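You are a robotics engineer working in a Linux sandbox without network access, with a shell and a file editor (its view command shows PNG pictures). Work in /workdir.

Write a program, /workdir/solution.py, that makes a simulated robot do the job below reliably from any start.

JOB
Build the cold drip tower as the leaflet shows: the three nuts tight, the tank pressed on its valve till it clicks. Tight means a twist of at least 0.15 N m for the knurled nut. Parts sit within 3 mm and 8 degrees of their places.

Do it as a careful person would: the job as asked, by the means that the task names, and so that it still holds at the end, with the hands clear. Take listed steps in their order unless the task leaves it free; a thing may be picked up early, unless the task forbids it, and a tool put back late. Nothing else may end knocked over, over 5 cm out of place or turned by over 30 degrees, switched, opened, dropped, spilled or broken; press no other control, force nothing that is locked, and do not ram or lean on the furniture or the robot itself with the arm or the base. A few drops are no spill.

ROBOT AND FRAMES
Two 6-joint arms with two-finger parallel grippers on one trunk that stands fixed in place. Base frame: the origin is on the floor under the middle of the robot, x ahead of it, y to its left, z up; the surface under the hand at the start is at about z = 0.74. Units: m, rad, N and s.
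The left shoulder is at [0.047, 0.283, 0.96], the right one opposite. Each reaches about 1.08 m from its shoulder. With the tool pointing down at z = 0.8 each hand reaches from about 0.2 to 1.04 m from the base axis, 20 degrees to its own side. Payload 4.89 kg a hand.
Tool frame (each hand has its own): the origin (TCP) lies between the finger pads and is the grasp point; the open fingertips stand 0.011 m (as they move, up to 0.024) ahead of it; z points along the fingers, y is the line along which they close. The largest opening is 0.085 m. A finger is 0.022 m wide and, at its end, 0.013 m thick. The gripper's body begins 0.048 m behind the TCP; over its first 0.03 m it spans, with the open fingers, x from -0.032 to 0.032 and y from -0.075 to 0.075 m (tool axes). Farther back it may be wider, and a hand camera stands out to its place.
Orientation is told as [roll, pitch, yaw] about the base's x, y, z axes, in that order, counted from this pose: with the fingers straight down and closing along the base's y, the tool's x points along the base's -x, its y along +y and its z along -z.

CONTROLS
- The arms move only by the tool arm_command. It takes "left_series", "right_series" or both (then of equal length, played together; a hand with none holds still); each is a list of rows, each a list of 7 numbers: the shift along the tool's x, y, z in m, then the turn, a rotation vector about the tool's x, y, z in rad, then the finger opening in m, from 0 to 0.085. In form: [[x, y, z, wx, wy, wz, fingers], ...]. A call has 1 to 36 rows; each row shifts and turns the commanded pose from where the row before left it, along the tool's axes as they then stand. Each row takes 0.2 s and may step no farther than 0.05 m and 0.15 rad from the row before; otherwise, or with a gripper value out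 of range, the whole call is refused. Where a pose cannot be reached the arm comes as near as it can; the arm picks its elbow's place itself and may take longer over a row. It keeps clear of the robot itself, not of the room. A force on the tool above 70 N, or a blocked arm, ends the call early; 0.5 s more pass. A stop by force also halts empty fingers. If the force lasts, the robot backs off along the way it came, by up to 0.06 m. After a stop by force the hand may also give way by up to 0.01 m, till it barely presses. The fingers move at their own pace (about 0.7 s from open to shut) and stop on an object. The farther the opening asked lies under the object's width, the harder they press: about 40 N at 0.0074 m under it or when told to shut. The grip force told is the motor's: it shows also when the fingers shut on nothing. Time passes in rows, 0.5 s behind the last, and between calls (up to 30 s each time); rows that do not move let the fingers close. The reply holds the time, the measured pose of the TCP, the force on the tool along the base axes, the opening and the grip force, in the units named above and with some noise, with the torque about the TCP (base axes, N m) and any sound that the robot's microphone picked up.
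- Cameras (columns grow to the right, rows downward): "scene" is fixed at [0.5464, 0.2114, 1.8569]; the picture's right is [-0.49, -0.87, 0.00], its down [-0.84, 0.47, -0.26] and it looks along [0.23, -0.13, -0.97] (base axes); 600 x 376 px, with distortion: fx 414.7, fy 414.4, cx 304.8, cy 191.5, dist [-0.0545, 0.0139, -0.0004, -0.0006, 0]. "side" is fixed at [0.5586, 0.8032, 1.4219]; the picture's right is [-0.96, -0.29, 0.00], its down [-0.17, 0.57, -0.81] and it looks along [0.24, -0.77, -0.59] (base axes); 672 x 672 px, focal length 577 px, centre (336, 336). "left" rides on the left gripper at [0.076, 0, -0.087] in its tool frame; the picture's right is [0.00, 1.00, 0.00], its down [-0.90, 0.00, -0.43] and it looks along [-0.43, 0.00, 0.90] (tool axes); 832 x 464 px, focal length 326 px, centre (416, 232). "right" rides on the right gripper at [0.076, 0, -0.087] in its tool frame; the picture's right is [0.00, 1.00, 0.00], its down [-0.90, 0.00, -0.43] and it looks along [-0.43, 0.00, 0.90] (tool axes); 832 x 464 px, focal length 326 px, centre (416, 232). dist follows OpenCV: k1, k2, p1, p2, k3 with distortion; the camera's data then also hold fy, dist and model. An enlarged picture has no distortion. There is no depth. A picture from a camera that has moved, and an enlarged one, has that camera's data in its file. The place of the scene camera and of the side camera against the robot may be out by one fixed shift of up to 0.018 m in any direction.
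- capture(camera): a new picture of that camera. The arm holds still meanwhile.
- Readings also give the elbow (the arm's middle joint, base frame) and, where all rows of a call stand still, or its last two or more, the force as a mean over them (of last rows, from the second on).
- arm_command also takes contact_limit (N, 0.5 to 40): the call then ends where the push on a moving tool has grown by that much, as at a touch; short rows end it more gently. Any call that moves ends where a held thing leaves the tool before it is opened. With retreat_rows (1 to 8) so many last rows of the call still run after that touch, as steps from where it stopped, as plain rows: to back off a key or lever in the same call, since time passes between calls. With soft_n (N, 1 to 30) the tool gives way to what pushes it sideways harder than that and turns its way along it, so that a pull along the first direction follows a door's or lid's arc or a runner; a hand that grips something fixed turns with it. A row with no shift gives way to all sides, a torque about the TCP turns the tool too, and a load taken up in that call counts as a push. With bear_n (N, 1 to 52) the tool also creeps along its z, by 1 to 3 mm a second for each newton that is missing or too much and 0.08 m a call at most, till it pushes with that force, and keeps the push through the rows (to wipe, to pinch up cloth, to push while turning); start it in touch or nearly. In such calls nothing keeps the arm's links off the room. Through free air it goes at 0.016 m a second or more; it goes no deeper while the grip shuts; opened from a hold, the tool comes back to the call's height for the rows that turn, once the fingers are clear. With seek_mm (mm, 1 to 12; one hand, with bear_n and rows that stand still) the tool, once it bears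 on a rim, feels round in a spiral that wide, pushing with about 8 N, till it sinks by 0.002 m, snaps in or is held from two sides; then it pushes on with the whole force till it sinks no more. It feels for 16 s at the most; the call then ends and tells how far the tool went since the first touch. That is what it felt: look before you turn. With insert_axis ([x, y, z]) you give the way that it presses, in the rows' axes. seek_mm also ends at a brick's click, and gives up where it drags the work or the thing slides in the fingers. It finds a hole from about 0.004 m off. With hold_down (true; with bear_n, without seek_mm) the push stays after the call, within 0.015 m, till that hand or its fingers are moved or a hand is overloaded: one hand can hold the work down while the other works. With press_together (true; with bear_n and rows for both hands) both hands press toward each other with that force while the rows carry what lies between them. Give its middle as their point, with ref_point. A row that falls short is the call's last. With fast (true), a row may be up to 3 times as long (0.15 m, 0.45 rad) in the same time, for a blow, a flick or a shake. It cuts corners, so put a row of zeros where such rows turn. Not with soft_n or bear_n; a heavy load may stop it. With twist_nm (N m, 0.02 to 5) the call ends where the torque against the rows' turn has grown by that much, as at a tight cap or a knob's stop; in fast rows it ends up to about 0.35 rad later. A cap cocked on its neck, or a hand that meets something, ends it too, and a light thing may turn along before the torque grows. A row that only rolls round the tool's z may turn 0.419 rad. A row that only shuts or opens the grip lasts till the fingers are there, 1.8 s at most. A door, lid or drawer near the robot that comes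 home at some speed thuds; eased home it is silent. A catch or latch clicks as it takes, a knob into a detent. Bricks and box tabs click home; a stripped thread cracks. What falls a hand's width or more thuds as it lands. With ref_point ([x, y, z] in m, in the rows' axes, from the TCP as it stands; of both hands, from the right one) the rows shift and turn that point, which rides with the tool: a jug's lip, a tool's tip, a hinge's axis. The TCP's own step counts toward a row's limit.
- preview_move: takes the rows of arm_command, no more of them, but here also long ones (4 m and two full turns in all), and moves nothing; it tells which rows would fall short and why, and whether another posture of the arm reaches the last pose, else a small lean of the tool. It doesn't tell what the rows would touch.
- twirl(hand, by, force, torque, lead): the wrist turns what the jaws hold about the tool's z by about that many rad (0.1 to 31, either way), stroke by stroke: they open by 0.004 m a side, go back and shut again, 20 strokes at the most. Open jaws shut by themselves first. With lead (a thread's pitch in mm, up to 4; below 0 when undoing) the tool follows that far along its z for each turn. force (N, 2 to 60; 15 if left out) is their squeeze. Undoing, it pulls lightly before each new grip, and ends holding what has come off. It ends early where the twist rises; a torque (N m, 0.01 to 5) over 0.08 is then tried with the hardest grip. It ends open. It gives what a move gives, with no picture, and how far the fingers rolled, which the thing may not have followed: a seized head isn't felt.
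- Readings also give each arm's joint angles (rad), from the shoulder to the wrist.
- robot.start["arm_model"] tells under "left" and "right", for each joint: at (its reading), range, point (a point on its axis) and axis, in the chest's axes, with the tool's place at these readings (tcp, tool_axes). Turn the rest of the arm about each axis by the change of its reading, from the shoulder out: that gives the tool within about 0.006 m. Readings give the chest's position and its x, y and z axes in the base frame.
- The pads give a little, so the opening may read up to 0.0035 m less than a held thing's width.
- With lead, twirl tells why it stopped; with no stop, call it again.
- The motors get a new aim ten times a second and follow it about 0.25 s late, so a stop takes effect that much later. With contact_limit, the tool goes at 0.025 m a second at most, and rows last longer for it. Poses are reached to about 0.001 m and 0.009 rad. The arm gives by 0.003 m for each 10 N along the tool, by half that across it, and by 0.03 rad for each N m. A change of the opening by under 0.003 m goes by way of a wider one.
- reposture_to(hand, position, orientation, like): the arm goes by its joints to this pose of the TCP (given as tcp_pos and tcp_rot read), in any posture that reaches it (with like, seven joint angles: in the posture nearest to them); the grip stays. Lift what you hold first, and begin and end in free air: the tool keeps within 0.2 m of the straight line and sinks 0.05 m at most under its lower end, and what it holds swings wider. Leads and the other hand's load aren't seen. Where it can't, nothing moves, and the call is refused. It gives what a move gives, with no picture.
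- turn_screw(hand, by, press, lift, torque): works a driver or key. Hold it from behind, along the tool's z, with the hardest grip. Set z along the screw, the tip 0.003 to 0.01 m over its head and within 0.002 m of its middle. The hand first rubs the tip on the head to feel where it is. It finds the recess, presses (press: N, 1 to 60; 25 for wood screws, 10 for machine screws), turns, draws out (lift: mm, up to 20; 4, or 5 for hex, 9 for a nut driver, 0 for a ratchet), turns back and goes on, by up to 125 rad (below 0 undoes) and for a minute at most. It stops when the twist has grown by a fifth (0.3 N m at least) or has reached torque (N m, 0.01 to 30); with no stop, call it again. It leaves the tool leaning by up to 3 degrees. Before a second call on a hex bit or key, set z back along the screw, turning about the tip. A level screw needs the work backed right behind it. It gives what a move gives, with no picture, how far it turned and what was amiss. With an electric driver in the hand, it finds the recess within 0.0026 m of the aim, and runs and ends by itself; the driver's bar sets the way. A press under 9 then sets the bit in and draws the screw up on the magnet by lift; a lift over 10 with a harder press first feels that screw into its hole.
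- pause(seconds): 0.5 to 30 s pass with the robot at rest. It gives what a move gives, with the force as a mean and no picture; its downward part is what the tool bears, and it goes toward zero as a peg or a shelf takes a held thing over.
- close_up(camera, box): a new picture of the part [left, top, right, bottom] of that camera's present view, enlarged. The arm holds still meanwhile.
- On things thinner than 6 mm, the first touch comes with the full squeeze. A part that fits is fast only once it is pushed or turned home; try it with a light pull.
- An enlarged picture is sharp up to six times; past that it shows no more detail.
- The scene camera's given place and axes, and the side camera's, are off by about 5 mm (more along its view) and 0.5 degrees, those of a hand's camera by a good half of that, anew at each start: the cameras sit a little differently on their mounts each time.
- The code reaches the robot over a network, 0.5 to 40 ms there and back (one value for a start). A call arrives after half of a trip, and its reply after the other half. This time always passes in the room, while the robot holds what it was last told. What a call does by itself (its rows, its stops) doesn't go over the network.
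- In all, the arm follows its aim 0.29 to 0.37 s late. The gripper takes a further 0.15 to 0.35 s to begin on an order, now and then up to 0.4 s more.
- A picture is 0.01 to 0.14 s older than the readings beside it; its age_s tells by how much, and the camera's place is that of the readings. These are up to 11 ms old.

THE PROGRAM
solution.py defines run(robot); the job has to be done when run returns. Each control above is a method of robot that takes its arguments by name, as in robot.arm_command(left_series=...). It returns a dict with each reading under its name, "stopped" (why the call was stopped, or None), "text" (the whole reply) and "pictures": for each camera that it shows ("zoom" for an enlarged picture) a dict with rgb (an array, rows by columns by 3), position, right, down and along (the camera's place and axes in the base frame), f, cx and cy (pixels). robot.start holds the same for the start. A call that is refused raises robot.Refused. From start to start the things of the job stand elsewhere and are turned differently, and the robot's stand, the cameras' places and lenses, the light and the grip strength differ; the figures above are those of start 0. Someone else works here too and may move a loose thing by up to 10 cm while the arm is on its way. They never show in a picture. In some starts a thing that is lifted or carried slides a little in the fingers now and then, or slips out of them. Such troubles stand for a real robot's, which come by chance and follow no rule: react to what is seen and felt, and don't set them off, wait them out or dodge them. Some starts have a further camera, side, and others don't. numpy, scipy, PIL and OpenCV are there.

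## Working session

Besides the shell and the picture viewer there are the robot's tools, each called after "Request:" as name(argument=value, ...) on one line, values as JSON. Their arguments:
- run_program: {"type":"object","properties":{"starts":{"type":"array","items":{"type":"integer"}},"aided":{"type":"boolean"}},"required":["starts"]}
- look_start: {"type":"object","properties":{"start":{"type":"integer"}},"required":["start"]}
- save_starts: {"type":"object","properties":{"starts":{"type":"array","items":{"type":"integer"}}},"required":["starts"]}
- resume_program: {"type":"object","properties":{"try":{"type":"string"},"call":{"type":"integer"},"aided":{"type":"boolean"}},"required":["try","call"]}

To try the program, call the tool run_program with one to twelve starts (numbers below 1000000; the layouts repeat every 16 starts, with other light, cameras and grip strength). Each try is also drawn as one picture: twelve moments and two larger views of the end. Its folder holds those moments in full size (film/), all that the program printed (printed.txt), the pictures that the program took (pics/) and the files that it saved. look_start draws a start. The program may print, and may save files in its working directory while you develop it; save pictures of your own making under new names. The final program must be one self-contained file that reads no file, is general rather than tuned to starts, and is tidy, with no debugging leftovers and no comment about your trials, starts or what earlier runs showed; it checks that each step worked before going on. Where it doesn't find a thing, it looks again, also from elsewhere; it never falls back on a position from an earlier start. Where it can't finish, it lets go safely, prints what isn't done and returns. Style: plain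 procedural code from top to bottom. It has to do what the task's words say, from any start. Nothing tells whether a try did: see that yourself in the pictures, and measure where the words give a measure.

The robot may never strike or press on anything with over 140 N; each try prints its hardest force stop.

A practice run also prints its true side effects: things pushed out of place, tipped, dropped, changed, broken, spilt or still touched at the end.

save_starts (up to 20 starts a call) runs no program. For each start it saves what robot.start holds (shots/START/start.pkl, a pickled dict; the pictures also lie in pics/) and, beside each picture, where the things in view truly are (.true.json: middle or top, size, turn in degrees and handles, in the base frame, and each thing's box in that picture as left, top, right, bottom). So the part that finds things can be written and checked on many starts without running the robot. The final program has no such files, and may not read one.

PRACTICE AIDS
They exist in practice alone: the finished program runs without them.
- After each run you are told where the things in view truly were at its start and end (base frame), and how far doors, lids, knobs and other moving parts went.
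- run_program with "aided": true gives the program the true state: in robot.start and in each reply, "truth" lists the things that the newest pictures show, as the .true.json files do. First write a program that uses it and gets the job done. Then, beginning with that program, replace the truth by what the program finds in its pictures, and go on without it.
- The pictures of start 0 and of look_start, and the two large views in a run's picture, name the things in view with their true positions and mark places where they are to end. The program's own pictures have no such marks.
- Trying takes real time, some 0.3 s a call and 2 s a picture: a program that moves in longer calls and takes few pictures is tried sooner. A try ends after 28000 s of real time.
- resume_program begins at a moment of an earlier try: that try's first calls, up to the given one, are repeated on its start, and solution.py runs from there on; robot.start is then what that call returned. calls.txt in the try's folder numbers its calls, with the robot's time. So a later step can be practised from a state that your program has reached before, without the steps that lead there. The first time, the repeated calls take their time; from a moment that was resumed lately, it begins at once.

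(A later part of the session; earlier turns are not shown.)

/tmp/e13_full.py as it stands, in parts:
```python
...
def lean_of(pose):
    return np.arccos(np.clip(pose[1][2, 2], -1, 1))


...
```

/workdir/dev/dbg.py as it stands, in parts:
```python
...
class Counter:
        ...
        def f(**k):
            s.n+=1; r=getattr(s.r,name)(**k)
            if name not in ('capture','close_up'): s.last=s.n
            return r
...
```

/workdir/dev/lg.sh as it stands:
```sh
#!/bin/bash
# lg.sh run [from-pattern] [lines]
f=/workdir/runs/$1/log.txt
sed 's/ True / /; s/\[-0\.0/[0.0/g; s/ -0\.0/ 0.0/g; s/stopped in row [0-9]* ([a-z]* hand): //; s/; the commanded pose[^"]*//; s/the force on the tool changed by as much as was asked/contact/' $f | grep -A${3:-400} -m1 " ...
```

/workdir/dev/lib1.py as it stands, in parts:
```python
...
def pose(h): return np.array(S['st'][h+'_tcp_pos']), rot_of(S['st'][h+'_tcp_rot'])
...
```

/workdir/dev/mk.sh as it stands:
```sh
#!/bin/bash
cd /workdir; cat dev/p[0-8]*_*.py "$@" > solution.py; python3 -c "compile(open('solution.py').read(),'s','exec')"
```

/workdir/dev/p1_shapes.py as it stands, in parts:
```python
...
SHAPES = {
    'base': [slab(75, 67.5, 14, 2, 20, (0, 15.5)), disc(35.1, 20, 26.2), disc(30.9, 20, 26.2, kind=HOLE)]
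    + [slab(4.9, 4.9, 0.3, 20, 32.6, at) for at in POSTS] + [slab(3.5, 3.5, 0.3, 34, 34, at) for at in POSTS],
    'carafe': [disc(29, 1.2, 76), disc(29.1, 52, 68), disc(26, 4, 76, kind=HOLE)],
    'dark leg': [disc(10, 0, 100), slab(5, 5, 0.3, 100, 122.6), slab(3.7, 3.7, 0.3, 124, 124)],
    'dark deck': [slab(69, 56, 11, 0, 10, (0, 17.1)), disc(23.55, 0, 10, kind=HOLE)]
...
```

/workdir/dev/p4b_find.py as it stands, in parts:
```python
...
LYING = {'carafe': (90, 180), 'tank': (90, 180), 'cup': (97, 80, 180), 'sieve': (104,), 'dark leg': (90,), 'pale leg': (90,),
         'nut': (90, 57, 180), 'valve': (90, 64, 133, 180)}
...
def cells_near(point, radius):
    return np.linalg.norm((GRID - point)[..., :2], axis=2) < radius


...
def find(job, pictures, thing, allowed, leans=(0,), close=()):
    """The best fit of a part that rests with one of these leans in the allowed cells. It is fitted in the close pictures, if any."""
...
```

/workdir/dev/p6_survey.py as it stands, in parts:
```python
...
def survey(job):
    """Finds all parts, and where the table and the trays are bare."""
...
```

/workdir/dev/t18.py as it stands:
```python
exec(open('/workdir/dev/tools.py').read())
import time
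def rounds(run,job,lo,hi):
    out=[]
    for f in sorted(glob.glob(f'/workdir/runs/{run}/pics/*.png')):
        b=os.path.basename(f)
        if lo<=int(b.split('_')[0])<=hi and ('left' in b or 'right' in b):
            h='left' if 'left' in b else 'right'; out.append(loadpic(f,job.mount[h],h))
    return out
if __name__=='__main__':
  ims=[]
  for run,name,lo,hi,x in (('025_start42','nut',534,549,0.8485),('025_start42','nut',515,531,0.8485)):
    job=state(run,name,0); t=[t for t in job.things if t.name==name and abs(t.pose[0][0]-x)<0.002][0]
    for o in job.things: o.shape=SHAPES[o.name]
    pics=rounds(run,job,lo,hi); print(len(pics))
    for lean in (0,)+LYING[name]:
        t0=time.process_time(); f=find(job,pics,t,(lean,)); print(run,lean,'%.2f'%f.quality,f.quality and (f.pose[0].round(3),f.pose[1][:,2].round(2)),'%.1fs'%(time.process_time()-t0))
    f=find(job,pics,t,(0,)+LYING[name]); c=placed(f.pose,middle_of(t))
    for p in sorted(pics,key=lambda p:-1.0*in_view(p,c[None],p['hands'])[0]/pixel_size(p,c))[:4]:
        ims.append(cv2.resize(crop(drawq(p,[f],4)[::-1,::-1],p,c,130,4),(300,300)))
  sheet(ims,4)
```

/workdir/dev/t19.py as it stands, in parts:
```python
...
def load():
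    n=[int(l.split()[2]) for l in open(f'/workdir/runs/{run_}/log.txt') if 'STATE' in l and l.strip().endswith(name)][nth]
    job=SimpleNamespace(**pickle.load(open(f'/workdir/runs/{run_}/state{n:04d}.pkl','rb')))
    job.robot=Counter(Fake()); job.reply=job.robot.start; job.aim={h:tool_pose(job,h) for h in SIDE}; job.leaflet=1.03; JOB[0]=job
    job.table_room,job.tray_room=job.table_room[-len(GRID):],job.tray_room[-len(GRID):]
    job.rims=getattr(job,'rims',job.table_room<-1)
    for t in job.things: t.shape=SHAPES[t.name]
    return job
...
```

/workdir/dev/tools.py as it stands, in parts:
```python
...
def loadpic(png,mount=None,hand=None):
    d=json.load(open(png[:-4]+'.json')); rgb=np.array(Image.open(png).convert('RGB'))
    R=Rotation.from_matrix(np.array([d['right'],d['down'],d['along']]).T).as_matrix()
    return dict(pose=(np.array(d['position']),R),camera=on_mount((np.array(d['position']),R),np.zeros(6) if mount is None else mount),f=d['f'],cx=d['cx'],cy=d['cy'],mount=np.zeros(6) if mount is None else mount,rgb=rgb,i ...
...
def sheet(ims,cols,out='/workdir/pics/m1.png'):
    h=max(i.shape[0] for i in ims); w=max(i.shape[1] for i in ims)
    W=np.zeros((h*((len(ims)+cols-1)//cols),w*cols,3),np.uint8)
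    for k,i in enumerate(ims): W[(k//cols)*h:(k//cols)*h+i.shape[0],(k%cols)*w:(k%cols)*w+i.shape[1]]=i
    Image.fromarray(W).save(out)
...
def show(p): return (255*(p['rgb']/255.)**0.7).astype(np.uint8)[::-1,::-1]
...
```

```bash
cd /workdir; cat > dev/t28.py <<'E'
exec(open('/workdir/dev/t18.py').read().split("if __name__")[0])
for run in sys.argv[1:]:
    V=pickle.load(open(f'/workdir/runs/{run}/survey.pkl','rb'))
    job=SimpleNamespace(things=[SimpleNamespace(name=n,shape=SHAPES[n],pose=p,hand=None) for n,p in V['things']],mount=V['mount'],white=V['white'],on_table=V['on_table'])
    pics=rounds(run,job,1,24)[:8]; row=[]
    for t in job.things:
        if t.name in ('carafe','tank','cup','valve'):
            p=t.pose; t.pose=None; f=find(job,pics,t,cells_near(p[0],0.04),(0,)+LYING[t.name]); t.pose=p
            row.append('%s q%.0f l%.0f d%.0f'%(t.name,f.quality*100,np.degrees(lean_of(f.pose)),1000*np.linalg.norm(f.pose[0]-p[0])))
    print(run,*row,flush=True)
E
(python3 dev/t28.py 028_start16{3,4,6,7,8,9} > /tmp/a.txt 2>&1 &  python3 dev/t28.py 028_start17{0,1,2,3,4} > /tmp/b.txt 2>&1; wait); cat /tmp/a.txt /tmp/b.txt; cat dev/t24.py | head -30
```

```text
028_start163 cup q90 l1 d0 carafe q94 l1 d0 tank q88 l1 d0 valve q97 l1 d0
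028_start164 cup q88 l2 d1 carafe q86 l1 d1 tank q89 l2 d0 valve q96 l1 d0
028_start166 cup q90 l1 d0 carafe q93 l1 d0 tank q90 l1 d0 valve q93 l2 d0
028_start167 cup q86 l2 d0 carafe q98 l1 d0 tank q86 l2 d0 valve q93 l2 d1
028_start168 cup q89 l1 d0 carafe q87 l1 d0 tank q91 l1 d0 valve q90 l2 d1
028_start169 cup q89 l1 d0 carafe q87 l1 d1 tank q92 l1 d0 valve q90 l46 d22
028_start170 cup q89 l1 d1 carafe q92 l1 d0 tank q90 l1 d0 valve q87 l50 d22
028_start171 cup q85 l0 d0 carafe q91 l1 d0 tank q89 l1 d0 valve q86 l1 d0
028_start172 cup q88 l1 d0 carafe q86 l1 d0 tank q90 l0 d0 valve q86 l2 d2
028_start173 cup q88 l0 d0 carafe q89 l1 d0 tank q90 l0 d2 valve q84 l48 d21
028_start174 cup q89 l1 d0 carafe q93 l0 d0 tank q92 l1 d0 valve q92 l1 d0
exec(open('/workdir/dev/t18.py').read().split("if __name__")[0])
def zooms(run,job,ns,h): return [loadpic(f'/workdir/runs/{run}/pics/{n:03d}_zoom.png',job.mount[h],h) for n in ns]
LYING['nut']=(57,90,180); LYING['valve']=(64,90,133,180)
if __name__=='__main__':
  ims=[]
  for run,name,lo,hi,zs in (('028_start166','carafe',63,81,[(84,86),(89,93)]),('028_start175','nut',36,55,[(58,61)]),('028_start166','valve',63,81,[])):
    job=state(run,'carafe' if '166' in run else name,0); t=min([t for t in job.things if t.name==name],key=lambda t:abs(t.pose[0][0]-0.72)+abs(t.pose[0][1]))
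    pics=rounds(run,job,lo,hi); t.pose=None; leans=(0,)+LYING[name]
    g=find(job,pics,t,table_top(job,1.11),leans); print(name,'wide %.2f'%g.quality,g.pose[0].round(3),g.pose[1][:,2].round(2))
    near = np.linalg.norm((GRID - placed(g.pose, colour_points(t).mean(0)))[..., :2], axis=2) < 0.025
    if not zs:
        c=placed(g.pose,middle_of(t))
        for p in sorted(pics,key=lambda p:-1.0*in_view(p,c[None],p['hands'])[0]/pixel_size(p,c))[:4]: ims.append(cv2.resize(crop(drawq(p,[g],4)[::-1,::-1],p,c,150,4),(232,232)))
    for z in zs:
        close=zooms(run,job,z,'right'); f=find(job,pics,t,near,leans,close); q=f.quality
        if q: ims+=[cv2.resize(drawq(p,[f]),(416,232)) for p in close]; mark_apart(job,close,t,f,0.7*MM); print('  close %.2f %.2f'%(q,f.quality),f.pose[0].round(3),f.pose[1][:,2].round(2))
  sheet(ims,3)
```

```bash
cd /workdir; dev/mk.sh dev/dbg.py dev/x1.py
```

```text
(no output)
```

Request:
run_program(starts=[176,177,178,179,180,181,182,186,188,189,190,191], aided=true)

```text
start 176: the program ran to its end; ended at 1570 s after 685 calls; force stops 0; side effects: none; picture: runs/029_start176/film.png
truly, at the start (base frame, m): tower base middle [0.834, 0.031, 0.757], turned -79.0 degrees; dark leg middle [0.91, -0.179, 0.807], turned -88.0 degrees; pale leg middle [0.848, -0.181, 0.798], turned -88.0 degrees; dark leg middle [0.914, -0.258, 0.807], turned -88.0 degrees; pale leg middle [0.852, -0.261, 0.798], turned -88.0 degrees; dark leg middle [0.917, -0.338, 0.807], turned -88.0 degrees; pale leg middle [0.855, -0.341, 0.798], turned -88.0 degrees; dark deck middle [0.875, 0.33, 0.766], turned -90.0 degrees; pale deck middle [0.725, 0.33, 0.766], turned -90.0 degrees; coffee carafe middle [0.726, -0.363, 0.783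], turned -49.0 degrees; filter cup middle [1.045, -0.066, 0.773], turned -162.0 degrees; filter sieve middle [0.695, -0.001, 0.767], turned -128.0 degrees; shower plate middle [0.64, 0.092, 0.751], turned 161.0 degrees; drip valve middle [0.93, -0.461, 0.761], turned -33.0 degrees; tank lid middle [0.675, -0.27, 0.756], turned 45.0 degrees; knurled nut middle [0.827, 0.209, 0.753], turned 39.0 degrees
truly, at the end (base frame, m): tower base middle [0.787, 0.081, 0.757], turned -90.0 degrees; dark leg middle [0.828, 0.081, 0.822], turned -93.0 degrees; pale leg middle [0.827, 0.081, 0.924], turned -7.0 degrees; dark leg middle [0.752, 0.133, 0.822], turned -94.0 degrees; pale leg middle [0.752, 0.133, 0.924], turned -8.0 degrees; dark leg middle [0.752, 0.029, 0.822], turned -94.0 degrees; pale leg middle [0.752, 0.029, 0.923], turned -97.0 degrees; dark deck middle [0.789, 0.081, 0.865], turned -90.0 degrees; pale deck middle [0.788, 0.082, 0.96], turned -90.0 degrees; coffee carafe middle [0.772, 0.081, 0.798], turned -19.0 degrees; filter cup middle [0.772, 0.081, 0.878], turned -163.0 degrees; filter sieve middle [0.772, 0.081, 0.876], turned -126.0 degrees; shower plate middle [0.772, 0.081, 0.917], turned 160.0 degrees; drip valve middle [0.771, 0.082, 0.966], turned 11.0 degrees; tank lid middle [0.771, 0.082, 1.061], turned 72.0 degrees; knurled nut middle [0.752, 0.133, 0.973], turned 42.0 degrees
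The base is in place.
The carafe is in place.
The dark leg is in place.
The dark leg is in place.
The dark leg is in place.
The dark deck is in place.
The cup is in place.
The sieve is in place.
The plate is in place.
The pale leg is in place.
The pale leg is in place.
The pale leg is in place.
The pale deck is in place.
The nut is in place.
The nut is in place.
The nut is in place.
The valve is in place.
The tank is in place.
The lid is in place.

start 177: the program ran to its end; ended at 1604 s after 713 calls; force stops 0; side effects: none; picture: runs/029_start177/film.png
truly, at the start (base frame, m): tower base middle [0.842, 0.03, 0.757], turned 147.0 degrees; dark leg middle [0.928, -0.135, 0.807], turned -90.0 degrees; pale leg middle [0.866, -0.135, 0.798], turned -90.0 degrees; dark leg middle [0.928, -0.215, 0.807], turned -90.0 degrees; pale leg middle [0.866, -0.215, 0.798], turned -90.0 degrees; dark leg middle [0.928, -0.295, 0.807], turned -90.0 degrees; pale leg middle [0.866, -0.295, 0.798], turned -90.0 degrees; dark deck middle [0.875, 0.38, 0.766], turned -90.0 degrees; pale deck middle [0.725, 0.38, 0.766], turned -90.0 degrees; coffee carafe middle [1.026, -0.245, 0.778], turned -41.0 degrees; filter cup middle [0.669, -0.299, 0.778], turned 75.0 degrees; filter sieve middle [0.61, -0.095, 0.767], turned 139.0 degrees; shower plate middle [0.803, 0.19, 0.751], turned 149.0 degrees; drip valve middle [0.984, 0.01, 0.761], turned -30.0 degrees; tank lid middle [0.779, -0.304, 0.756], turned 7.0 degrees; knurled nut middle [0.971, 0.287, 0.75], turned 44.0 degrees
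truly, at the end (base frame, m): tower base middle [0.811, 0.128, 0.757], turned -90.0 degrees; dark leg middle [0.852, 0.129, 0.822], turned -92.0 degrees; pale leg middle [0.851, 0.129, 0.924], turned -97.0 degrees; dark leg middle [0.776, 0.18, 0.822], turned -93.0 degrees; pale leg middle [0.776, 0.18, 0.923], turned -98.0 degrees; dark leg middle [0.776, 0.076, 0.822], turned -93.0 degrees; pale leg middle [0.776, 0.076, 0.923], turned -97.0 degrees; dark deck middle [0.813, 0.129, 0.865], turned -90.0 degrees; pale deck middle [0.813, 0.129, 0.96], turned -90.0 degrees; coffee carafe middle [0.796, 0.128, 0.798], turned -15.0 degrees; filter cup middle [0.795, 0.129, 0.878], turned 105.0 degrees; filter sieve middle [0.796, 0.129, 0.876], turned 155.0 degrees; shower plate middle [0.794, 0.128, 0.917], turned 135.0 degrees; drip valve middle [0.796, 0.129, 0.966], turned 0.0 degrees; tank lid middle [0.795, 0.129, 1.061], turned 36.0 degrees; knurled nut middle [0.776, 0.076, 0.973], turned 7.0 degrees
The base is in place.
The carafe is in place.
The dark leg is in place.
The dark leg is in place.
The dark leg is in place.
The dark deck is in place.
The cup is in place.
The sieve is in place.
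The plate is in place.
The pale leg is in place.
The pale leg is in place.
The pale leg is in place.
The pale deck is in place.
The nut is in place.
The nut is in place.
The nut is in place.
The valve is in place.
The tank is in place.
The lid is in place.

start 178: the program ran to its end; ended at 1514 s after 683 calls; force stops 0; side effects: none; picture: runs/029_start178/film.png
truly, at the start (base frame, m): tower base middle [0.858, 0.033, 0.757], turned -50.0 degrees; dark leg middle [0.928, -0.185, 0.807], turned -90.0 degrees; pale leg middle [0.866, -0.185, 0.798], turned -90.0 degrees; dark leg middle [0.928, -0.265, 0.807], turned -90.0 degrees; pale leg middle [0.866, -0.265, 0.798], turned -90.0 degrees; dark leg middle [0.928, -0.345, 0.807], turned -90.0 degrees; pale leg middle [0.866, -0.345, 0.798], turned -90.0 degrees; dark deck middle [0.894, 0.325, 0.766], turned -89.0 degrees; pale deck middle [0.745, 0.322, 0.766], turned -89.0 degrees; coffee carafe middle [0.785, -0.353, 0.783], turned -90.0 degrees; filter cup middle [1.099, -0.274, 0.773], turned -12.0 degrees; filter sieve middle [0.814, -0.497, 0.767], turned -57.0 degrees; shower plate middle [0.683, 0.087, 0.751], turned 160.0 degrees; drip valve middle [0.67, -0.094, 0.761], turned 133.0 degrees; tank lid middle [0.724, -0.25, 0.756], turned 37.0 degrees; knurled nut middle [0.68, -0.003, 0.748], turned 11.0 degrees
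truly, at the end (base frame, m): tower base middle [0.787, 0.068, 0.757], turned -90.0 degrees; dark leg middle [0.827, 0.068, 0.822], turned -91.0 degrees; pale leg middle [0.827, 0.068, 0.924], turned -95.0 degrees; dark leg middle [0.752, 0.12, 0.822], turned -94.0 degrees; pale leg middle [0.752, 0.12, 0.923], turned -98.0 degrees; dark leg middle [0.752, 0.016, 0.822], turned -94.0 degrees; pale leg middle [0.751, 0.016, 0.923], turned -98.0 degrees; dark deck middle [0.789, 0.068, 0.865], turned -90.0 degrees; pale deck middle [0.789, 0.069, 0.96], turned -89.0 degrees; coffee carafe middle [0.772, 0.067, 0.798], turned -60.0 degrees; filter cup middle [0.772, 0.067, 0.878], turned 2.0 degrees; filter sieve middle [0.773, 0.067, 0.876], turned -15.0 degrees; shower plate middle [0.771, 0.066, 0.916], turned 177.0 degrees; drip valve middle [0.771, 0.069, 0.966], turned 149.0 degrees; tank lid middle [0.771, 0.069, 1.061], turned 68.0 degrees; knurled nut middle [0.752, 0.12, 0.973], turned -34.0 degrees
The base is in place.
The carafe is in place.
The dark leg is in place.
The dark leg is in place.
The dark leg is in place.
The dark deck is in place.
The cup is in place.
The sieve is in place.
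The plate is in place.
The pale leg is in place.
The pale leg is in place.
The pale leg is in place.
The pale deck is in place.
The nut is in place.
The nut is in place.
The nut is in place.
The valve is in place.
The tank is in place.
The lid is in place.

start 179: the program ran to its end; ended at 1456 s after 843 calls; force stops 0; side effects: none; picture: runs/029_start179/film.png
truly, at the start (base frame, m): tower base middle [0.842, 0.006, 0.757], turned 160.0 degrees; dark leg middle [0.928, -0.185, 0.807], turned -90.0 degrees; pale leg middle [0.866, -0.185, 0.798], turned -90.0 degrees; dark leg middle [0.928, -0.265, 0.807], turned -90.0 degrees; pale leg middle [0.866, -0.265, 0.798], turned -90.0 degrees; dark leg middle [0.928, -0.345, 0.807], turned -90.0 degrees; pale leg middle [0.866, -0.345, 0.798], turned -90.0 degrees; dark deck middle [0.875, 0.33, 0.766], turned -90.0 degrees; pale deck middle [0.725, 0.33, 0.766], turned -90.0 degrees; coffee carafe middle [0.774, -0.285, 0.783], turned 19.0 degrees; filter cup middle [1.032, -0.421, 0.773], turned 152.0 degrees; filter sieve middle [0.788, -0.505, 0.767], turned 34.0 degrees; shower plate middle [0.738, 0.207, 0.756], turned 127.0 degrees; drip valve middle [0.682, -0.006, 0.761], turned -151.0 degrees; tank lid middle [0.641, -0.429, 0.751], turned -149.0 degrees; knurled nut middle [0.798, 0.142, 0.748], turned -89.0 degrees
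truly, at the end (base frame, m): tower base middle [0.788, 0.069, 0.757], turned -90.0 degrees; dark leg middle [0.828, 0.069, 0.822], turned -93.0 degrees; pale leg middle [0.828, 0.069, 0.923], turned -96.0 degrees; dark leg middle [0.752, 0.121, 0.822], turned -90.0 degrees; pale leg middle [0.752, 0.121, 0.923], turned -91.0 degrees; dark leg middle [0.752, 0.017, 0.822], turned -91.0 degrees; pale leg middle [0.752, 0.017, 0.923], turned -91.0 degrees; dark deck middle [0.789, 0.069, 0.865], turned -90.0 degrees; pale deck middle [0.79, 0.069, 0.96], turned -90.0 degrees; coffee carafe middle [0.773, 0.069, 0.798], turned 48.0 degrees; filter cup middle [0.772, 0.069, 0.878], turned -164.0 degrees; filter sieve middle [0.772, 0.07, 0.876], turned 75.0 degrees; shower plate middle [0.771, 0.069, 0.916], turned 140.0 degrees; drip valve middle [0.682, -0.006, 0.761], turned -151.0 degrees; tank lid middle [0.641, -0.429, 0.751], turned -149.0 degrees; knurled nut middle [0.771, 0.127, 0.976], turned -59.0 degrees
The base is in place.
The carafe is in place.
The dark leg is in place.
The dark leg is in place.
The dark leg is in place.
The dark deck is in place.
The cup is in place.
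The sieve is in place.
The plate is in place.
The pale leg is in place.
The pale leg is in place.
The pale leg is in place.
The pale deck is in place.
The nut is in place.
Stopped: the nut is nowhere to be seen. Not in place: tank, lid, valve, nut, nut

start 180: the program ran to its end; ended at 1679 s after 726 calls; force stops 0; side effects: none; picture: runs/029_start180/film.png
truly, at the start (base frame, m): tower base middle [0.791, 0.033, 0.757], turned -102.0 degrees; dark leg middle [0.928, -0.135, 0.807], turned -90.0 degrees; pale leg middle [0.866, -0.135, 0.798], turned -90.0 degrees; dark leg middle [0.928, -0.215, 0.807], turned -90.0 degrees; pale leg middle [0.866, -0.215, 0.798], turned -90.0 degrees; dark leg middle [0.928, -0.295, 0.807], turned -90.0 degrees; pale leg middle [0.866, -0.295, 0.798], turned -90.0 degrees; dark deck middle [0.875, 0.38, 0.766], turned -90.0 degrees; pale deck middle [0.725, 0.38, 0.766], turned -90.0 degrees; coffee carafe middle [0.86, -0.406, 0.778], turned -137.0 degrees; filter cup middle [1.064, -0.23, 0.773], turned 157.0 degrees; filter sieve middle [0.676, -0.302, 0.772], turned -152.0 degrees; shower plate middle [0.929, 0.182, 0.751], turned -67.0 degrees; drip valve middle [0.656, -0.026, 0.761], turned 44.0 degrees; tank lid middle [0.758, -0.434, 0.751], turned 83.0 degrees; knurled nut middle [1.001, 0.019, 0.748], turned -5.0 degrees
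truly, at the end (base frame, m): tower base middle [0.812, 0.128, 0.757], turned -90.0 degrees; dark leg middle [0.852, 0.129, 0.822], turned -92.0 degrees; pale leg middle [0.852, 0.129, 0.924], turned -96.0 degrees; dark leg middle [0.777, 0.18, 0.822], turned -93.0 degrees; pale leg middle [0.777, 0.18, 0.923], turned -97.0 degrees; dark leg middle [0.777, 0.076, 0.822], turned -94.0 degrees; pale leg middle [0.777, 0.076, 0.923], turned -98.0 degrees; dark deck middle [0.814, 0.129, 0.865], turned -90.0 degrees; pale deck middle [0.813, 0.13, 0.96], turned -90.0 degrees; coffee carafe middle [0.797, 0.128, 0.798], turned -91.0 degrees; filter cup middle [0.798, 0.128, 0.878], turned -172.0 degrees; filter sieve middle [0.799, 0.128, 0.876], turned -178.0 degrees; shower plate middle [0.798, 0.128, 0.917], turned 9.0 degrees; drip valve middle [0.797, 0.129, 0.966], turned 61.0 degrees; tank lid middle [0.797, 0.129, 1.061], turned 129.0 degrees; knurled nut middle [0.852, 0.129, 0.973], turned -47.0 degrees
The base is in place.
The carafe is in place.
The dark leg is in place.
The dark leg is in place.
The dark leg is in place.
The dark deck is in place.
The cup is in place.
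The sieve is in place.
The plate is in place.
The pale leg is in place.
The pale leg is in place.
The pale leg is in place.
The pale deck is in place.
The nut is in place.
The nut is in place.
The nut is in place.
The valve is in place.
The tank is in place.
The lid is in place.

start 181: the program ran to its end; ended at 1597 s after 706 calls; force stops 0; side effects: none; picture: runs/029_start181/film.png
truly, at the start (base frame, m): tower base middle [0.806, 0.043, 0.757], turned 76.0 degrees; dark leg middle [0.928, -0.185, 0.807], turned -90.0 degrees; pale leg middle [0.866, -0.185, 0.798], turned -90.0 degrees; dark leg middle [0.928, -0.265, 0.807], turned -90.0 degrees; pale leg middle [0.866, -0.265, 0.798], turned -90.0 degrees; dark leg middle [0.928, -0.345, 0.807], turned -90.0 degrees; pale leg middle [0.866, -0.345, 0.798], turned -90.0 degrees; dark deck middle [0.872, 0.324, 0.766], turned -91.0 degrees; pale deck middle [0.722, 0.328, 0.766], turned -91.0 degrees; coffee carafe middle [0.801, -0.272, 0.783], turned 42.0 degrees; filter cup middle [1.046, -0.247, 0.773], turned -84.0 degrees; filter sieve middle [0.895, -0.098, 0.767], turned -61.0 degrees; shower plate middle [0.668, 0.066, 0.751], turned -137.0 degrees; drip valve middle [0.642, -0.019, 0.761], turned 23.0 degrees; tank lid middle [0.703, -0.319, 0.756], turned -16.0 degrees; knurled nut middle [0.989, 0.026, 0.748], turned -112.0 degrees
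truly, at the end (base frame, m): tower base middle [0.786, 0.069, 0.757], turned -90.0 degrees; dark leg middle [0.827, 0.069, 0.822], turned -91.0 degrees; pale leg middle [0.826, 0.069, 0.924], turned -95.0 degrees; dark leg middle [0.751, 0.121, 0.822], turned -93.0 degrees; pale leg middle [0.751, 0.12, 0.923], turned -97.0 degrees; dark leg middle [0.751, 0.017, 0.822], turned -93.0 degrees; pale leg middle [0.751, 0.016, 0.923], turned -97.0 degrees; dark deck middle [0.788, 0.069, 0.865], turned -90.0 degrees; pale deck middle [0.788, 0.07, 0.96], turned -89.0 degrees; coffee carafe middle [0.771, 0.069, 0.798], turned 72.0 degrees; filter cup middle [0.77, 0.068, 0.878], turned -53.0 degrees; filter sieve middle [0.77, 0.067, 0.876], turned -63.0 degrees; shower plate middle [0.77, 0.067, 0.917], turned -139.0 degrees; drip valve middle [0.77, 0.07, 0.966], turned 95.0 degrees; tank lid middle [0.77, 0.069, 1.061], turned 16.0 degrees; knurled nut middle [0.826, 0.069, 0.973], turned -164.0 degrees
The base is in place.
The carafe is in place.
The dark leg is in place.
The dark leg is in place.
The dark leg is in place.
The dark deck is in place.
The cup is in place.
The sieve is in place.
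The plate is in place.
The pale leg is in place.
The pale leg is in place.
The pale leg is in place.
The pale deck is in place.
The nut is in place.
The nut is in place.
The nut is in place.
The valve is in place.
The tank is in place.
The lid is in place.

start 182: the program ran to its end; ended at 1549 s after 678 calls; force stops 0; side effects: none; picture: runs/029_start182/film.png
truly, at the start (base frame, m): tower base middle [0.822, -0.028, 0.757], turned -78.0 degrees; dark leg middle [0.928, -0.185, 0.807], turned -90.0 degrees; pale leg middle [0.866, -0.185, 0.798], turned -90.0 degrees; dark leg middle [0.928, -0.265, 0.807], turned -90.0 degrees; pale leg middle [0.866, -0.265, 0.798], turned -90.0 degrees; dark leg middle [0.928, -0.345, 0.807], turned -90.0 degrees; pale leg middle [0.866, -0.345, 0.798], turned -90.0 degrees; dark deck middle [0.861, 0.341, 0.766], turned -90.0 degrees; pale deck middle [0.711, 0.342, 0.766], turned -90.0 degrees; coffee carafe middle [0.761, -0.3, 0.783], turned -64.0 degrees; filter cup middle [0.683, -0.078, 0.773], turned 162.0 degrees; filter sieve middle [0.815, -0.175, 0.772], turned -22.0 degrees; shower plate middle [0.662, 0.12, 0.751], turned 179.0 degrees; drip valve middle [0.734, -0.218, 0.766], turned -66.0 degrees; tank lid middle [0.718, -0.446, 0.751], turned 4.0 degrees; knurled nut middle [0.985, 0.362, 0.748], turned -12.0 degrees
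truly, at the end (base frame, m): tower base middle [0.799, 0.091, 0.757], turned -90.0 degrees; dark leg middle [0.839, 0.092, 0.822], turned -92.0 degrees; pale leg middle [0.839, 0.092, 0.924], turned -7.0 degrees; dark leg middle [0.764, 0.143, 0.822], turned -93.0 degrees; pale leg middle [0.764, 0.143, 0.923], turned -7.0 degrees; dark leg middle [0.764, 0.039, 0.822], turned -94.0 degrees; pale leg middle [0.764, 0.039, 0.923], turned -97.0 degrees; dark deck middle [0.801, 0.091, 0.865], turned -90.0 degrees; pale deck middle [0.801, 0.092, 0.96], turned -89.0 degrees; coffee carafe middle [0.784, 0.092, 0.798], turned -34.0 degrees; filter cup middle [0.783, 0.092, 0.878], turned 178.0 degrees; filter sieve middle [0.783, 0.091, 0.876], turned -8.0 degrees; shower plate middle [0.783, 0.092, 0.917], turned -150.0 degrees; drip valve middle [0.784, 0.093, 0.966], turned -33.0 degrees; tank lid middle [0.784, 0.093, 1.061], turned 50.0 degrees; knurled nut middle [0.839, 0.092, 0.973], turned -69.0 degrees
The base is in place.
The carafe is in place.
The dark leg is in place.
The dark leg is in place.
The dark leg is in place.
The dark deck is in place.
The cup is in place.
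The sieve is in place.
The plate is in place.
The pale leg is in place.
The pale leg is in place.
The pale leg is in place.
The pale deck is in place.
The nut is in place.
The nut is in place.
The nut is in place.
The valve is in place.
The tank is in place.
The lid is in place.

start 186: the program ran to its end; ended at 1656 s after 743 calls; force stops 0; side effects: none; picture: runs/029_start186/film.png
truly, at the start (base frame, m): tower base middle [0.975, -0.002, 0.757], turned 13.0 degrees; dark leg middle [0.907, -0.178, 0.807], turned -90.0 degrees; pale leg middle [0.845, -0.177, 0.798], turned -90.0 degrees; dark leg middle [0.907, -0.258, 0.807], turned -90.0 degrees; pale leg middle [0.845, -0.257, 0.798], turned -90.0 degrees; dark leg middle [0.906, -0.338, 0.807], turned -90.0 degrees; pale leg middle [0.844, -0.337, 0.798], turned -90.0 degrees; dark deck middle [0.875, 0.33, 0.766], turned -90.0 degrees; pale deck middle [0.688, 0.108, 0.751], turned -92.0 degrees; coffee carafe middle [0.771, -0.49, 0.778], turned -16.0 degrees; filter cup middle [1.04, -0.3, 0.773], turned 50.0 degrees; filter sieve middle [0.752, -0.196, 0.772], turned 64.0 degrees; shower plate middle [0.661, -0.019, 0.751], turned -39.0 degrees; drip valve middle [0.892, -0.443, 0.761], turned -104.0 degrees; tank lid middle [0.668, -0.341, 0.756], turned -90.0 degrees; knurled nut middle [0.942, 0.13, 0.748], turned 133.0 degrees
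truly, at the end (base frame, m): tower base middle [0.691, -0.029, 0.757], turned -90.0 degrees; dark leg middle [0.731, -0.029, 0.822], turned -93.0 degrees; pale leg middle [0.731, -0.029, 0.924], turned -97.0 degrees; dark leg middle [0.656, 0.023, 0.822], turned -93.0 degrees; pale leg middle [0.656, 0.023, 0.923], turned -97.0 degrees; dark leg middle [0.655, -0.081, 0.822], turned -94.0 degrees; pale leg middle [0.655, -0.081, 0.923], turned -98.0 degrees; dark deck middle [0.693, -0.029, 0.865], turned -90.0 degrees; pale deck middle [0.692, -0.028, 0.96], turned -90.0 degrees; coffee carafe middle [0.676, -0.029, 0.798], turned 13.0 degrees; filter cup middle [0.675, -0.029, 0.878], turned 80.0 degrees; filter sieve middle [0.676, -0.03, 0.876], turned 110.0 degrees; shower plate middle [0.675, -0.029, 0.916], turned -40.0 degrees; drip valve middle [0.675, -0.028, 0.966], turned -74.0 degrees; tank lid middle [0.674, -0.028, 1.061], turned -76.0 degrees; knurled nut middle [0.656, 0.023, 0.973], turned 101.0 degrees
The base is in place.
The carafe is in place.
The dark leg is in place.
The dark leg is in place.
The dark leg is in place.
The dark deck is in place.
The cup is in place.
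The sieve is in place.
The plate is in place.
The pale leg is in place.
The pale leg is in place.
The pale leg is in place.
The pale deck is in place.
The nut is in place.
The nut is in place.
The nut is in place.
The valve is in place.
The tank is in place.
The lid is in place.

start 188: the program ran to its end; ended at 1273 s after 570 calls; force stops 0; side effects: none; picture: runs/029_start188/film.png
truly, at the start (base frame, m): tower base middle [0.811, 0.015, 0.757], turned -90.0 degrees; dark leg middle [0.928, -0.185, 0.807], turned -90.0 degrees; pale leg middle [0.866, -0.185, 0.798], turned -90.0 degrees; dark leg middle [0.928, -0.265, 0.807], turned -90.0 degrees; pale leg middle [0.866, -0.265, 0.798], turned -90.0 degrees; dark leg middle [0.928, -0.345, 0.807], turned -90.0 degrees; pale leg middle [0.866, -0.345, 0.798], turned -90.0 degrees; dark deck middle [0.866, 0.333, 0.766], turned -92.0 degrees; pale deck middle [0.716, 0.338, 0.766], turned -92.0 degrees; coffee carafe middle [1.115, -0.379, 0.778], turned -117.0 degrees; filter cup middle [0.682, -0.061, 0.773], turned -37.0 degrees; filter sieve middle [0.897, -0.516, 0.767], turned -74.0 degrees; shower plate middle [0.68, 0.201, 0.756], turned -61.0 degrees; drip valve middle [0.962, 0.047, 0.761], turned -73.0 degrees; tank lid middle [0.772, -0.268, 0.756], turned -160.0 degrees; knurled nut middle [1.027, 0.065, 0.748], turned 31.0 degrees
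truly, at the end (base frame, m): tower base middle [0.777, 0.067, 0.757], turned -90.0 degrees; dark leg middle [0.817, 0.067, 0.822], turned -93.0 degrees; pale leg middle [0.817, 0.067, 0.924], turned -96.0 degrees; dark leg middle [0.742, 0.119, 0.822], turned -94.0 degrees; pale leg middle [0.742, 0.118, 0.924], turned -98.0 degrees; dark leg middle [0.741, 0.015, 0.822], turned -91.0 degrees; pale leg middle [0.741, 0.015, 0.924], turned -93.0 degrees; dark deck middle [0.778, 0.066, 0.865], turned -90.0 degrees; pale deck middle [0.779, 0.067, 0.96], turned -90.0 degrees; coffee carafe middle [0.76, 0.066, 0.798], turned -148.0 degrees; filter cup middle [0.761, 0.067, 0.878], turned -52.0 degrees; filter sieve middle [0.762, 0.067, 0.876], turned -32.0 degrees; shower plate middle [0.761, 0.067, 0.917], turned -61.0 degrees; drip valve middle [0.962, 0.047, 0.761], turned -73.0 degrees; tank lid middle [0.772, -0.268, 0.756], turned -160.0 degrees; knurled nut middle [1.027, 0.065, 0.748], turned 31.0 degrees
The base is in place.
The carafe is in place.
The dark leg is in place.
The dark leg is in place.
The dark leg is in place.
The dark deck is in place.
The cup is in place.
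The sieve is in place.
The plate is in place.
The pale leg is in place.
The pale leg is in place.
The pale leg is in place.
The pale deck is in place.
The nut is in place.
The nut is in place.
Stopped: the nut does not go into its place. Not in place: tank, lid, valve, nut

start 189: the program ran to its end; ended at 1660 s after 803 calls; force stops 108, the hardest at 129 N; side effects: none; picture: runs/029_start189/film.png
truly, at the start (base frame, m): tower base middle [0.679, 0.014, 0.757], turned 95.0 degrees; dark leg middle [0.928, -0.185, 0.807], turned -90.0 degrees; pale leg middle [0.866, -0.185, 0.798], turned -90.0 degrees; dark leg middle [0.928, -0.265, 0.807], turned -90.0 degrees; pale leg middle [0.866, -0.265, 0.798], turned -90.0 degrees; dark leg middle [0.928, -0.345, 0.807], turned -90.0 degrees; pale leg middle [0.866, -0.345, 0.798], turned -90.0 degrees; dark deck middle [0.875, 0.33, 0.766], turned -90.0 degrees; pale deck middle [0.725, 0.33, 0.766], turned -90.0 degrees; coffee carafe middle [0.929, -0.502, 0.778], turned 19.0 degrees; filter cup middle [0.819, 0.012, 0.773], turned 162.0 degrees; filter sieve middle [0.661, -0.449, 0.767], turned -167.0 degrees; shower plate middle [0.863, 0.095, 0.751], turned -89.0 degrees; drip valve middle [0.77, -0.458, 0.761], turned 161.0 degrees; tank lid middle [1.115, -0.306, 0.751], turned -101.0 degrees; knurled nut middle [0.845, -0.066, 0.748], turned 113.0 degrees
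truly, at the end (base frame, m): tower base middle [0.704, -0.015, 0.757], turned -90.0 degrees; dark leg middle [0.928, -0.185, 0.807], turned -90.0 degrees; pale leg middle [0.866, -0.185, 0.798], turned -90.0 degrees; dark leg middle [0.928, -0.265, 0.807], turned -90.0 degrees; pale leg middle [0.866, -0.265, 0.798], turned -90.0 degrees; dark leg middle [0.928, -0.345, 0.807], turned -90.0 degrees; pale leg middle [0.866, -0.345, 0.798], turned -90.0 degrees; dark deck middle [0.875, 0.33, 0.766], turned -90.0 degrees; pale deck middle [0.725, 0.33, 0.766], turned -90.0 degrees; coffee carafe middle [0.895, -0.562, 0.768], turned -11.0 degrees; filter cup middle [0.819, 0.012, 0.773], turned 162.0 degrees; filter sieve middle [0.661, -0.449, 0.767], turned -167.0 degrees; shower plate middle [0.863, 0.095, 0.751], turned -89.0 degrees; drip valve middle [0.77, -0.458, 0.761], turned 161.0 degrees; tank lid middle [1.115, -0.306, 0.751], turned -101.0 degrees; knurled nut middle [0.845, -0.066, 0.748], turned 113.0 degrees
The base is in place.
Stopped: the carafe does not go into its place. Not in place: dark deck, pale deck, dark leg, dark leg, dark leg, pale leg, pale leg, pale leg, cup, carafe, tank, lid, valve, nut, nut, nut, plate, sieve

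start 190: the program ran to its end; ended at 1670 s after 751 calls; force stops 0; side effects: none; picture: runs/029_start190/film.png
truly, at the start (base frame, m): tower base middle [0.815, 0.025, 0.757], turned -99.0 degrees; dark leg middle [0.928, -0.185, 0.807], turned -90.0 degrees; pale leg middle [0.866, -0.185, 0.798], turned -90.0 degrees; dark leg middle [0.928, -0.265, 0.807], turned -90.0 degrees; pale leg middle [0.866, -0.265, 0.798], turned -90.0 degrees; dark leg middle [0.928, -0.345, 0.807], turned -90.0 degrees; pale leg middle [0.866, -0.345, 0.798], turned -90.0 degrees; dark deck middle [0.875, 0.33, 0.766], turned -90.0 degrees; pale deck middle [0.725, 0.33, 0.766], turned -90.0 degrees; coffee carafe middle [0.673, -0.063, 0.778], turned -114.0 degrees; filter cup middle [0.977, -0.039, 0.773], turned -173.0 degrees; filter sieve middle [0.62, -0.338, 0.767], turned 172.0 degrees; shower plate middle [0.672, 0.106, 0.751], turned -6.0 degrees; drip valve middle [0.79, -0.449, 0.761], turned -57.0 degrees; tank lid middle [0.744, -0.259, 0.756], turned -87.0 degrees; knurled nut middle [0.634, 0.037, 0.748], turned -97.0 degrees
truly, at the end (base frame, m): tower base middle [0.789, 0.08, 0.757], turned -90.0 degrees; dark leg middle [0.829, 0.081, 0.822], turned -90.0 degrees; pale leg middle [0.828, 0.081, 0.924], turned -4.0 degrees; dark leg middle [0.753, 0.132, 0.822], turned -94.0 degrees; pale leg middle [0.753, 0.132, 0.923], turned -8.0 degrees; dark leg middle [0.753, 0.028, 0.822], turned -94.0 degrees; pale leg middle [0.753, 0.028, 0.923], turned -97.0 degrees; dark deck middle [0.79, 0.08, 0.865], turned -90.0 degrees; pale deck middle [0.79, 0.082, 0.96], turned -89.0 degrees; coffee carafe middle [0.773, 0.08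, 0.798], turned -99.0 degrees; filter cup middle [0.773, 0.08, 0.878], turned -160.0 degrees; filter sieve middle [0.774, 0.08, 0.876], turned 171.0 degrees; shower plate middle [0.773, 0.08, 0.917], turned -4.0 degrees; drip valve middle [0.773, 0.082, 0.966], turned -13.0 degrees; tank lid middle [0.773, 0.082, 1.061], turned -53.0 degrees; knurled nut middle [0.828, 0.081, 0.973], turned -112.0 degrees
The base is in place.
The carafe is in place.
The dark leg is in place.
The dark leg is in place.
The dark leg is in place.
The dark deck is in place.
The cup is in place.
The sieve is in place.
The plate is in place.
The pale leg is in place.
The pale leg is in place.
The pale leg is in place.
The pale deck is in place.
The nut is in place.
The nut is in place.
The nut is in place.
The valve is in place.
The tank is in place.
The lid is in place.

start 191: the program ran to its end; ended at 1557 s after 687 calls; force stops 0; side effects: none; picture: runs/029_start191/film.png
truly, at the start (base frame, m): tower base middle [0.842, 0.02, 0.757], turned -89.0 degrees; dark leg middle [0.928, -0.185, 0.807], turned -90.0 degrees; pale leg middle [0.866, -0.185, 0.798], turned -90.0 degrees; dark leg middle [0.928, -0.265, 0.807], turned -90.0 degrees; pale leg middle [0.866, -0.265, 0.798], turned -90.0 degrees; dark leg middle [0.928, -0.345, 0.807], turned -90.0 degrees; pale leg middle [0.866, -0.345, 0.798], turned -90.0 degrees; dark deck middle [0.864, 0.34, 0.766], turned -88.0 degrees; pale deck middle [0.714, 0.333, 0.766], turned -88.0 degrees; coffee carafe middle [1.0, -0.505, 0.778], turned -98.0 degrees; filter cup middle [0.681, -0.311, 0.778], turned -138.0 degrees; filter sieve middle [0.706, -0.451, 0.767], turned 97.0 degrees; shower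 plate middle [0.652, -0.011, 0.751], turned -68.0 degrees; drip valve middle [0.681, -0.08, 0.761], turned 33.0 degrees; tank lid middle [0.867, -0.472, 0.751], turned -20.0 degrees; knurled nut middle [0.72, 0.022, 0.748], turned -92.0 degrees
truly, at the end (base frame, m): tower base middle [0.787, 0.081, 0.757], turned -90.0 degrees; dark leg middle [0.827, 0.081, 0.822], turned -91.0 degrees; pale leg middle [0.827, 0.082, 0.924], turned -5.0 degrees; dark leg middle [0.752, 0.133, 0.822], turned -93.0 degrees; pale leg middle [0.752, 0.133, 0.923], turned -97.0 degrees; dark leg middle [0.752, 0.029, 0.822], turned -94.0 degrees; pale leg middle [0.751, 0.029, 0.923], turned -97.0 degrees; dark deck middle [0.788, 0.081, 0.865], turned -90.0 degrees; pale deck middle [0.788, 0.082, 0.96], turned -90.0 degrees; coffee carafe middle [0.772, 0.082, 0.798], turned -53.0 degrees; filter cup middle [0.772, 0.081, 0.878], turned -108.0 degrees; filter sieve middle [0.772, 0.081, 0.876], turned 146.0 degrees; shower plate middle [0.772, 0.08, 0.917], turned -52.0 degrees; drip valve middle [0.771, 0.081, 0.966], turned 49.0 degrees; tank lid middle [0.77, 0.081, 1.061], turned 25.0 degrees; knurled nut middle [0.827, 0.082, 0.973], turned -141.0 degrees
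The base is in place.
The carafe is in place.
The dark leg is in place.
The dark leg is in place.
The dark leg is in place.
The dark deck is in place.
The cup is in place.
The sieve is in place.
The plate is in place.
The pale leg is in place.
The pale leg is in place.
The pale leg is in place.
The pale deck is in place.
The nut is in place.
The nut is in place.
The nut is in place.
The valve is in place.
The tank is in place.
The lid is in place.
```

```bash
cd /workdir; dev/lg.sh 029_start189 SURVEY 40 260
```

```text
  27 SURVEY b94 d92 p90 d92 d93 d93 p94 p94 p93 c82 c91 t88 l95 v88 n86 n85 n84 p91 s97 cpu 29 [-1.8 -1.5 -4.5 -4.1 -0.2 -1.9] [2.6 -1.3 4.0 -4.4 -0.8 -0.5]
  27 SITE [688.0 -16.0 740.0] y-90.0 l0.0 [] cpu 32
  27   STATE 17 base
  27 == MOVE base [694.1 14.9 740.2] y94.4 l0.3 to [688.0 -16.0 740.0] y-90.0 l0.0
  61   hover b87 b88 d [0.6 0.9 0.0] l0.1 TRUE[-0.3 -0.4 -0.2] y95 l0
  72   pick False right tilt 0 w70  gap 0.0812 0.2
  74   hover b89 b89 d [0.4 0.0 0.0] l0.1 TRUE[-0.7 -0.5 -0.2] y95 l0
  87   pick False right tilt 0 w70  gap 0.0814 0.0
  89   hover b85 b85 d [0.3 -0.1 0.0] l0.1 TRUE[-0.9 -0.4 -0.2] y95 l0
 102   pick right tilt 0 w70  gap 0.0698 33.6
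 115   meas1 H88 moved [-0.9 -0.9 0.0] seat moved [0.0 0.0 0.0] off [0.1 -3.8 16.7] y-0.3 l1.5 TRUE[0.4 1.8 -2.7] y-90 l2
 124   lower [0.0 -0.2 0.2] from [0.0 0.4 2.3] F [0.5, 0.9, -8.5] stop
 127   meas2 b87 moved [0.1 -0.2 0.1] seat moved [0.0 0.0 0.0] off [0.1 -0.2 0.1] y-0.2 l0.2 TRUE[0.4 1.2 -0.1] y-90 l0
 127   => base [688.1 -16.2 740.1] y-90.2 l0.2 seat [0.1 -0.2 0.1]
 127   STATE 64 carafe
 127 == MOVE carafe [929.3 -502.8 740.9] y0.1 l1.0 to [688.1 -16.2 760.1] y-90.2 l0.0
 133   hover c83 c81 d [-1.3 0.9 0.0] l0.3 TRUE[1.0 -0.1 -0.9] y19 l0
 147   pick right tilt 0 w58  gap 0.058 34.3
 152     ! right ['the held thing left the tool
 152     ! travel failed right [688.5 -16.0 848.0] the held thing left the tool
 191     ! travel failed right [867.7 -620.4 851.5] None
 193     ! travel failed right [852.2 -615.4 851.5] None
 194     ! right ['the force on the tool passed its limit at 73 N (the readings are from after the stop)
 194     ! travel failed right [883.9 -622.1 851.5] the force on the tool passed its limit at 73 N (the readings are from after the stop)
 194     ! watch failed
 210     ! travel failed right [863.0 -490.7 842.1] None
 218     ! travel failed right [878.6 -638.3 842.1] None
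 219     ! right ['the force on the tool passed its limit at 84 N (the readings are from after the stop)
 219     ! travel failed right [863.0 -633.3 842.1] the force on the tool passed its limit at 84 N (the readings are from after the stop)
 220     ! right ['the force on the tool passed its limit at 99 N (the readings are from after the stop)
 220     ! travel failed right [894.8 -640.0 842.1] the force on the tool passed its limit at 99 N (the readings are from after the stop)
 220     ! watch failed
 220   look_again carafe c44 c31 c29 c86 c78 c79 [901.6 -524.9 768.8] y70.9 l91.4
 229     ! right ['the force on the tool passed its limit at 72 N (the readings are from after the stop)
 229     ! travel failed right [890.8 -590.1 822.5] the force on the tool passed its limit at 72 N (the readings are from after the stop)
 230     ! right ['the force on the tool passed its limit at 80 N (the readings are from after the stop)
 230     ! travel failed right [520.0 -360.0 1050.0] the force on the tool passed its limit at 80 N (the readings are from after the stop)
 230   hover False  d [0.0 0.0 0.0] l91.4 
 233     ! travel failed right [890.8 -590.1 822.5] None
 234     ! right ['the held thing left the tool
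 234     ! travel failed right [520.0 -360.0 1050.0] the held thing left the tool
```

View /workdir/runs/029_start189/film.png

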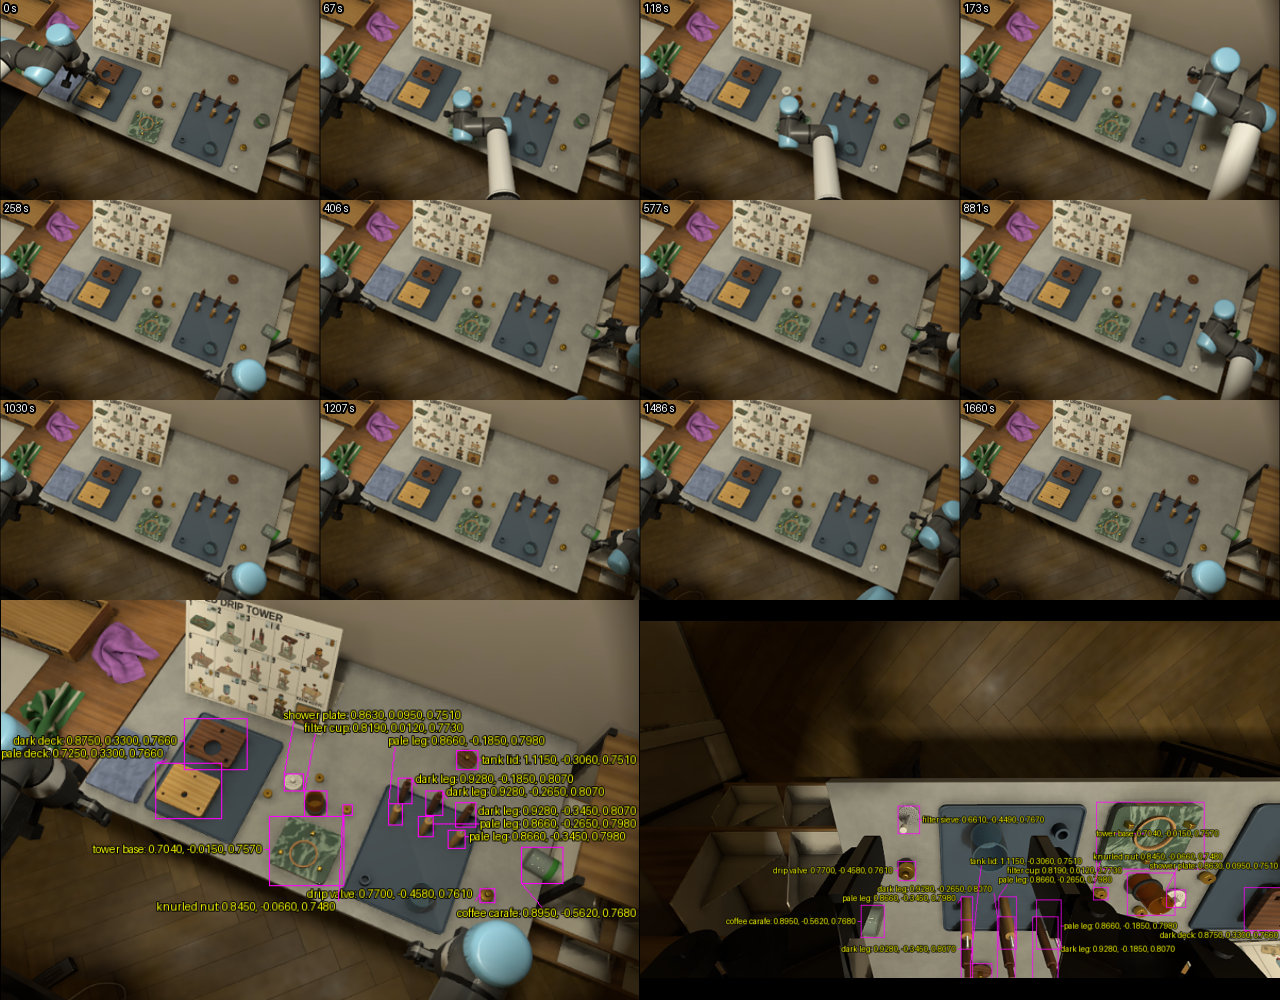

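```bash
cd /workdir; ls runs/029_start189/pics | head -24 | tr '\n' ' '; python3 - <<'E'
exec(open('dev/tools.py').read())
r='runs/029_start189/pics/'
fs=sorted(glob.glob(r+'*_right.png'))[1:5]
ims=[show(loadpic(f)) for f in fs]
for f in fs: print(f,json.load(open(f[:-4]+'.json'))['position'])
sheet(ims,2)
E
```

```text
000_left.json 000_left.png 000_right.json 000_right.png 000_scene.json 000_scene.png 000_side.json 000_side.png 003_left.json 003_left.png 006_left.json 006_left.png 008_left.json 008_left.png 011_left.json 011_left.png 015_right.json 015_right.png 017_right.json 017_right.png 020_right.json 020_right.png 022_right.json 022_right.png runs/029_start189/pics/015_right.png [0.6632, -0.1642, 1.1653]
runs/029_start189/pics/017_right.png [0.822, -0.3205, 1.1417]
runs/029_start189/pics/020_right.png [0.7114, -0.4314, 1.1672]
runs/029_start189/pics/022_right.png [0.6028, -0.3597, 1.166]
```

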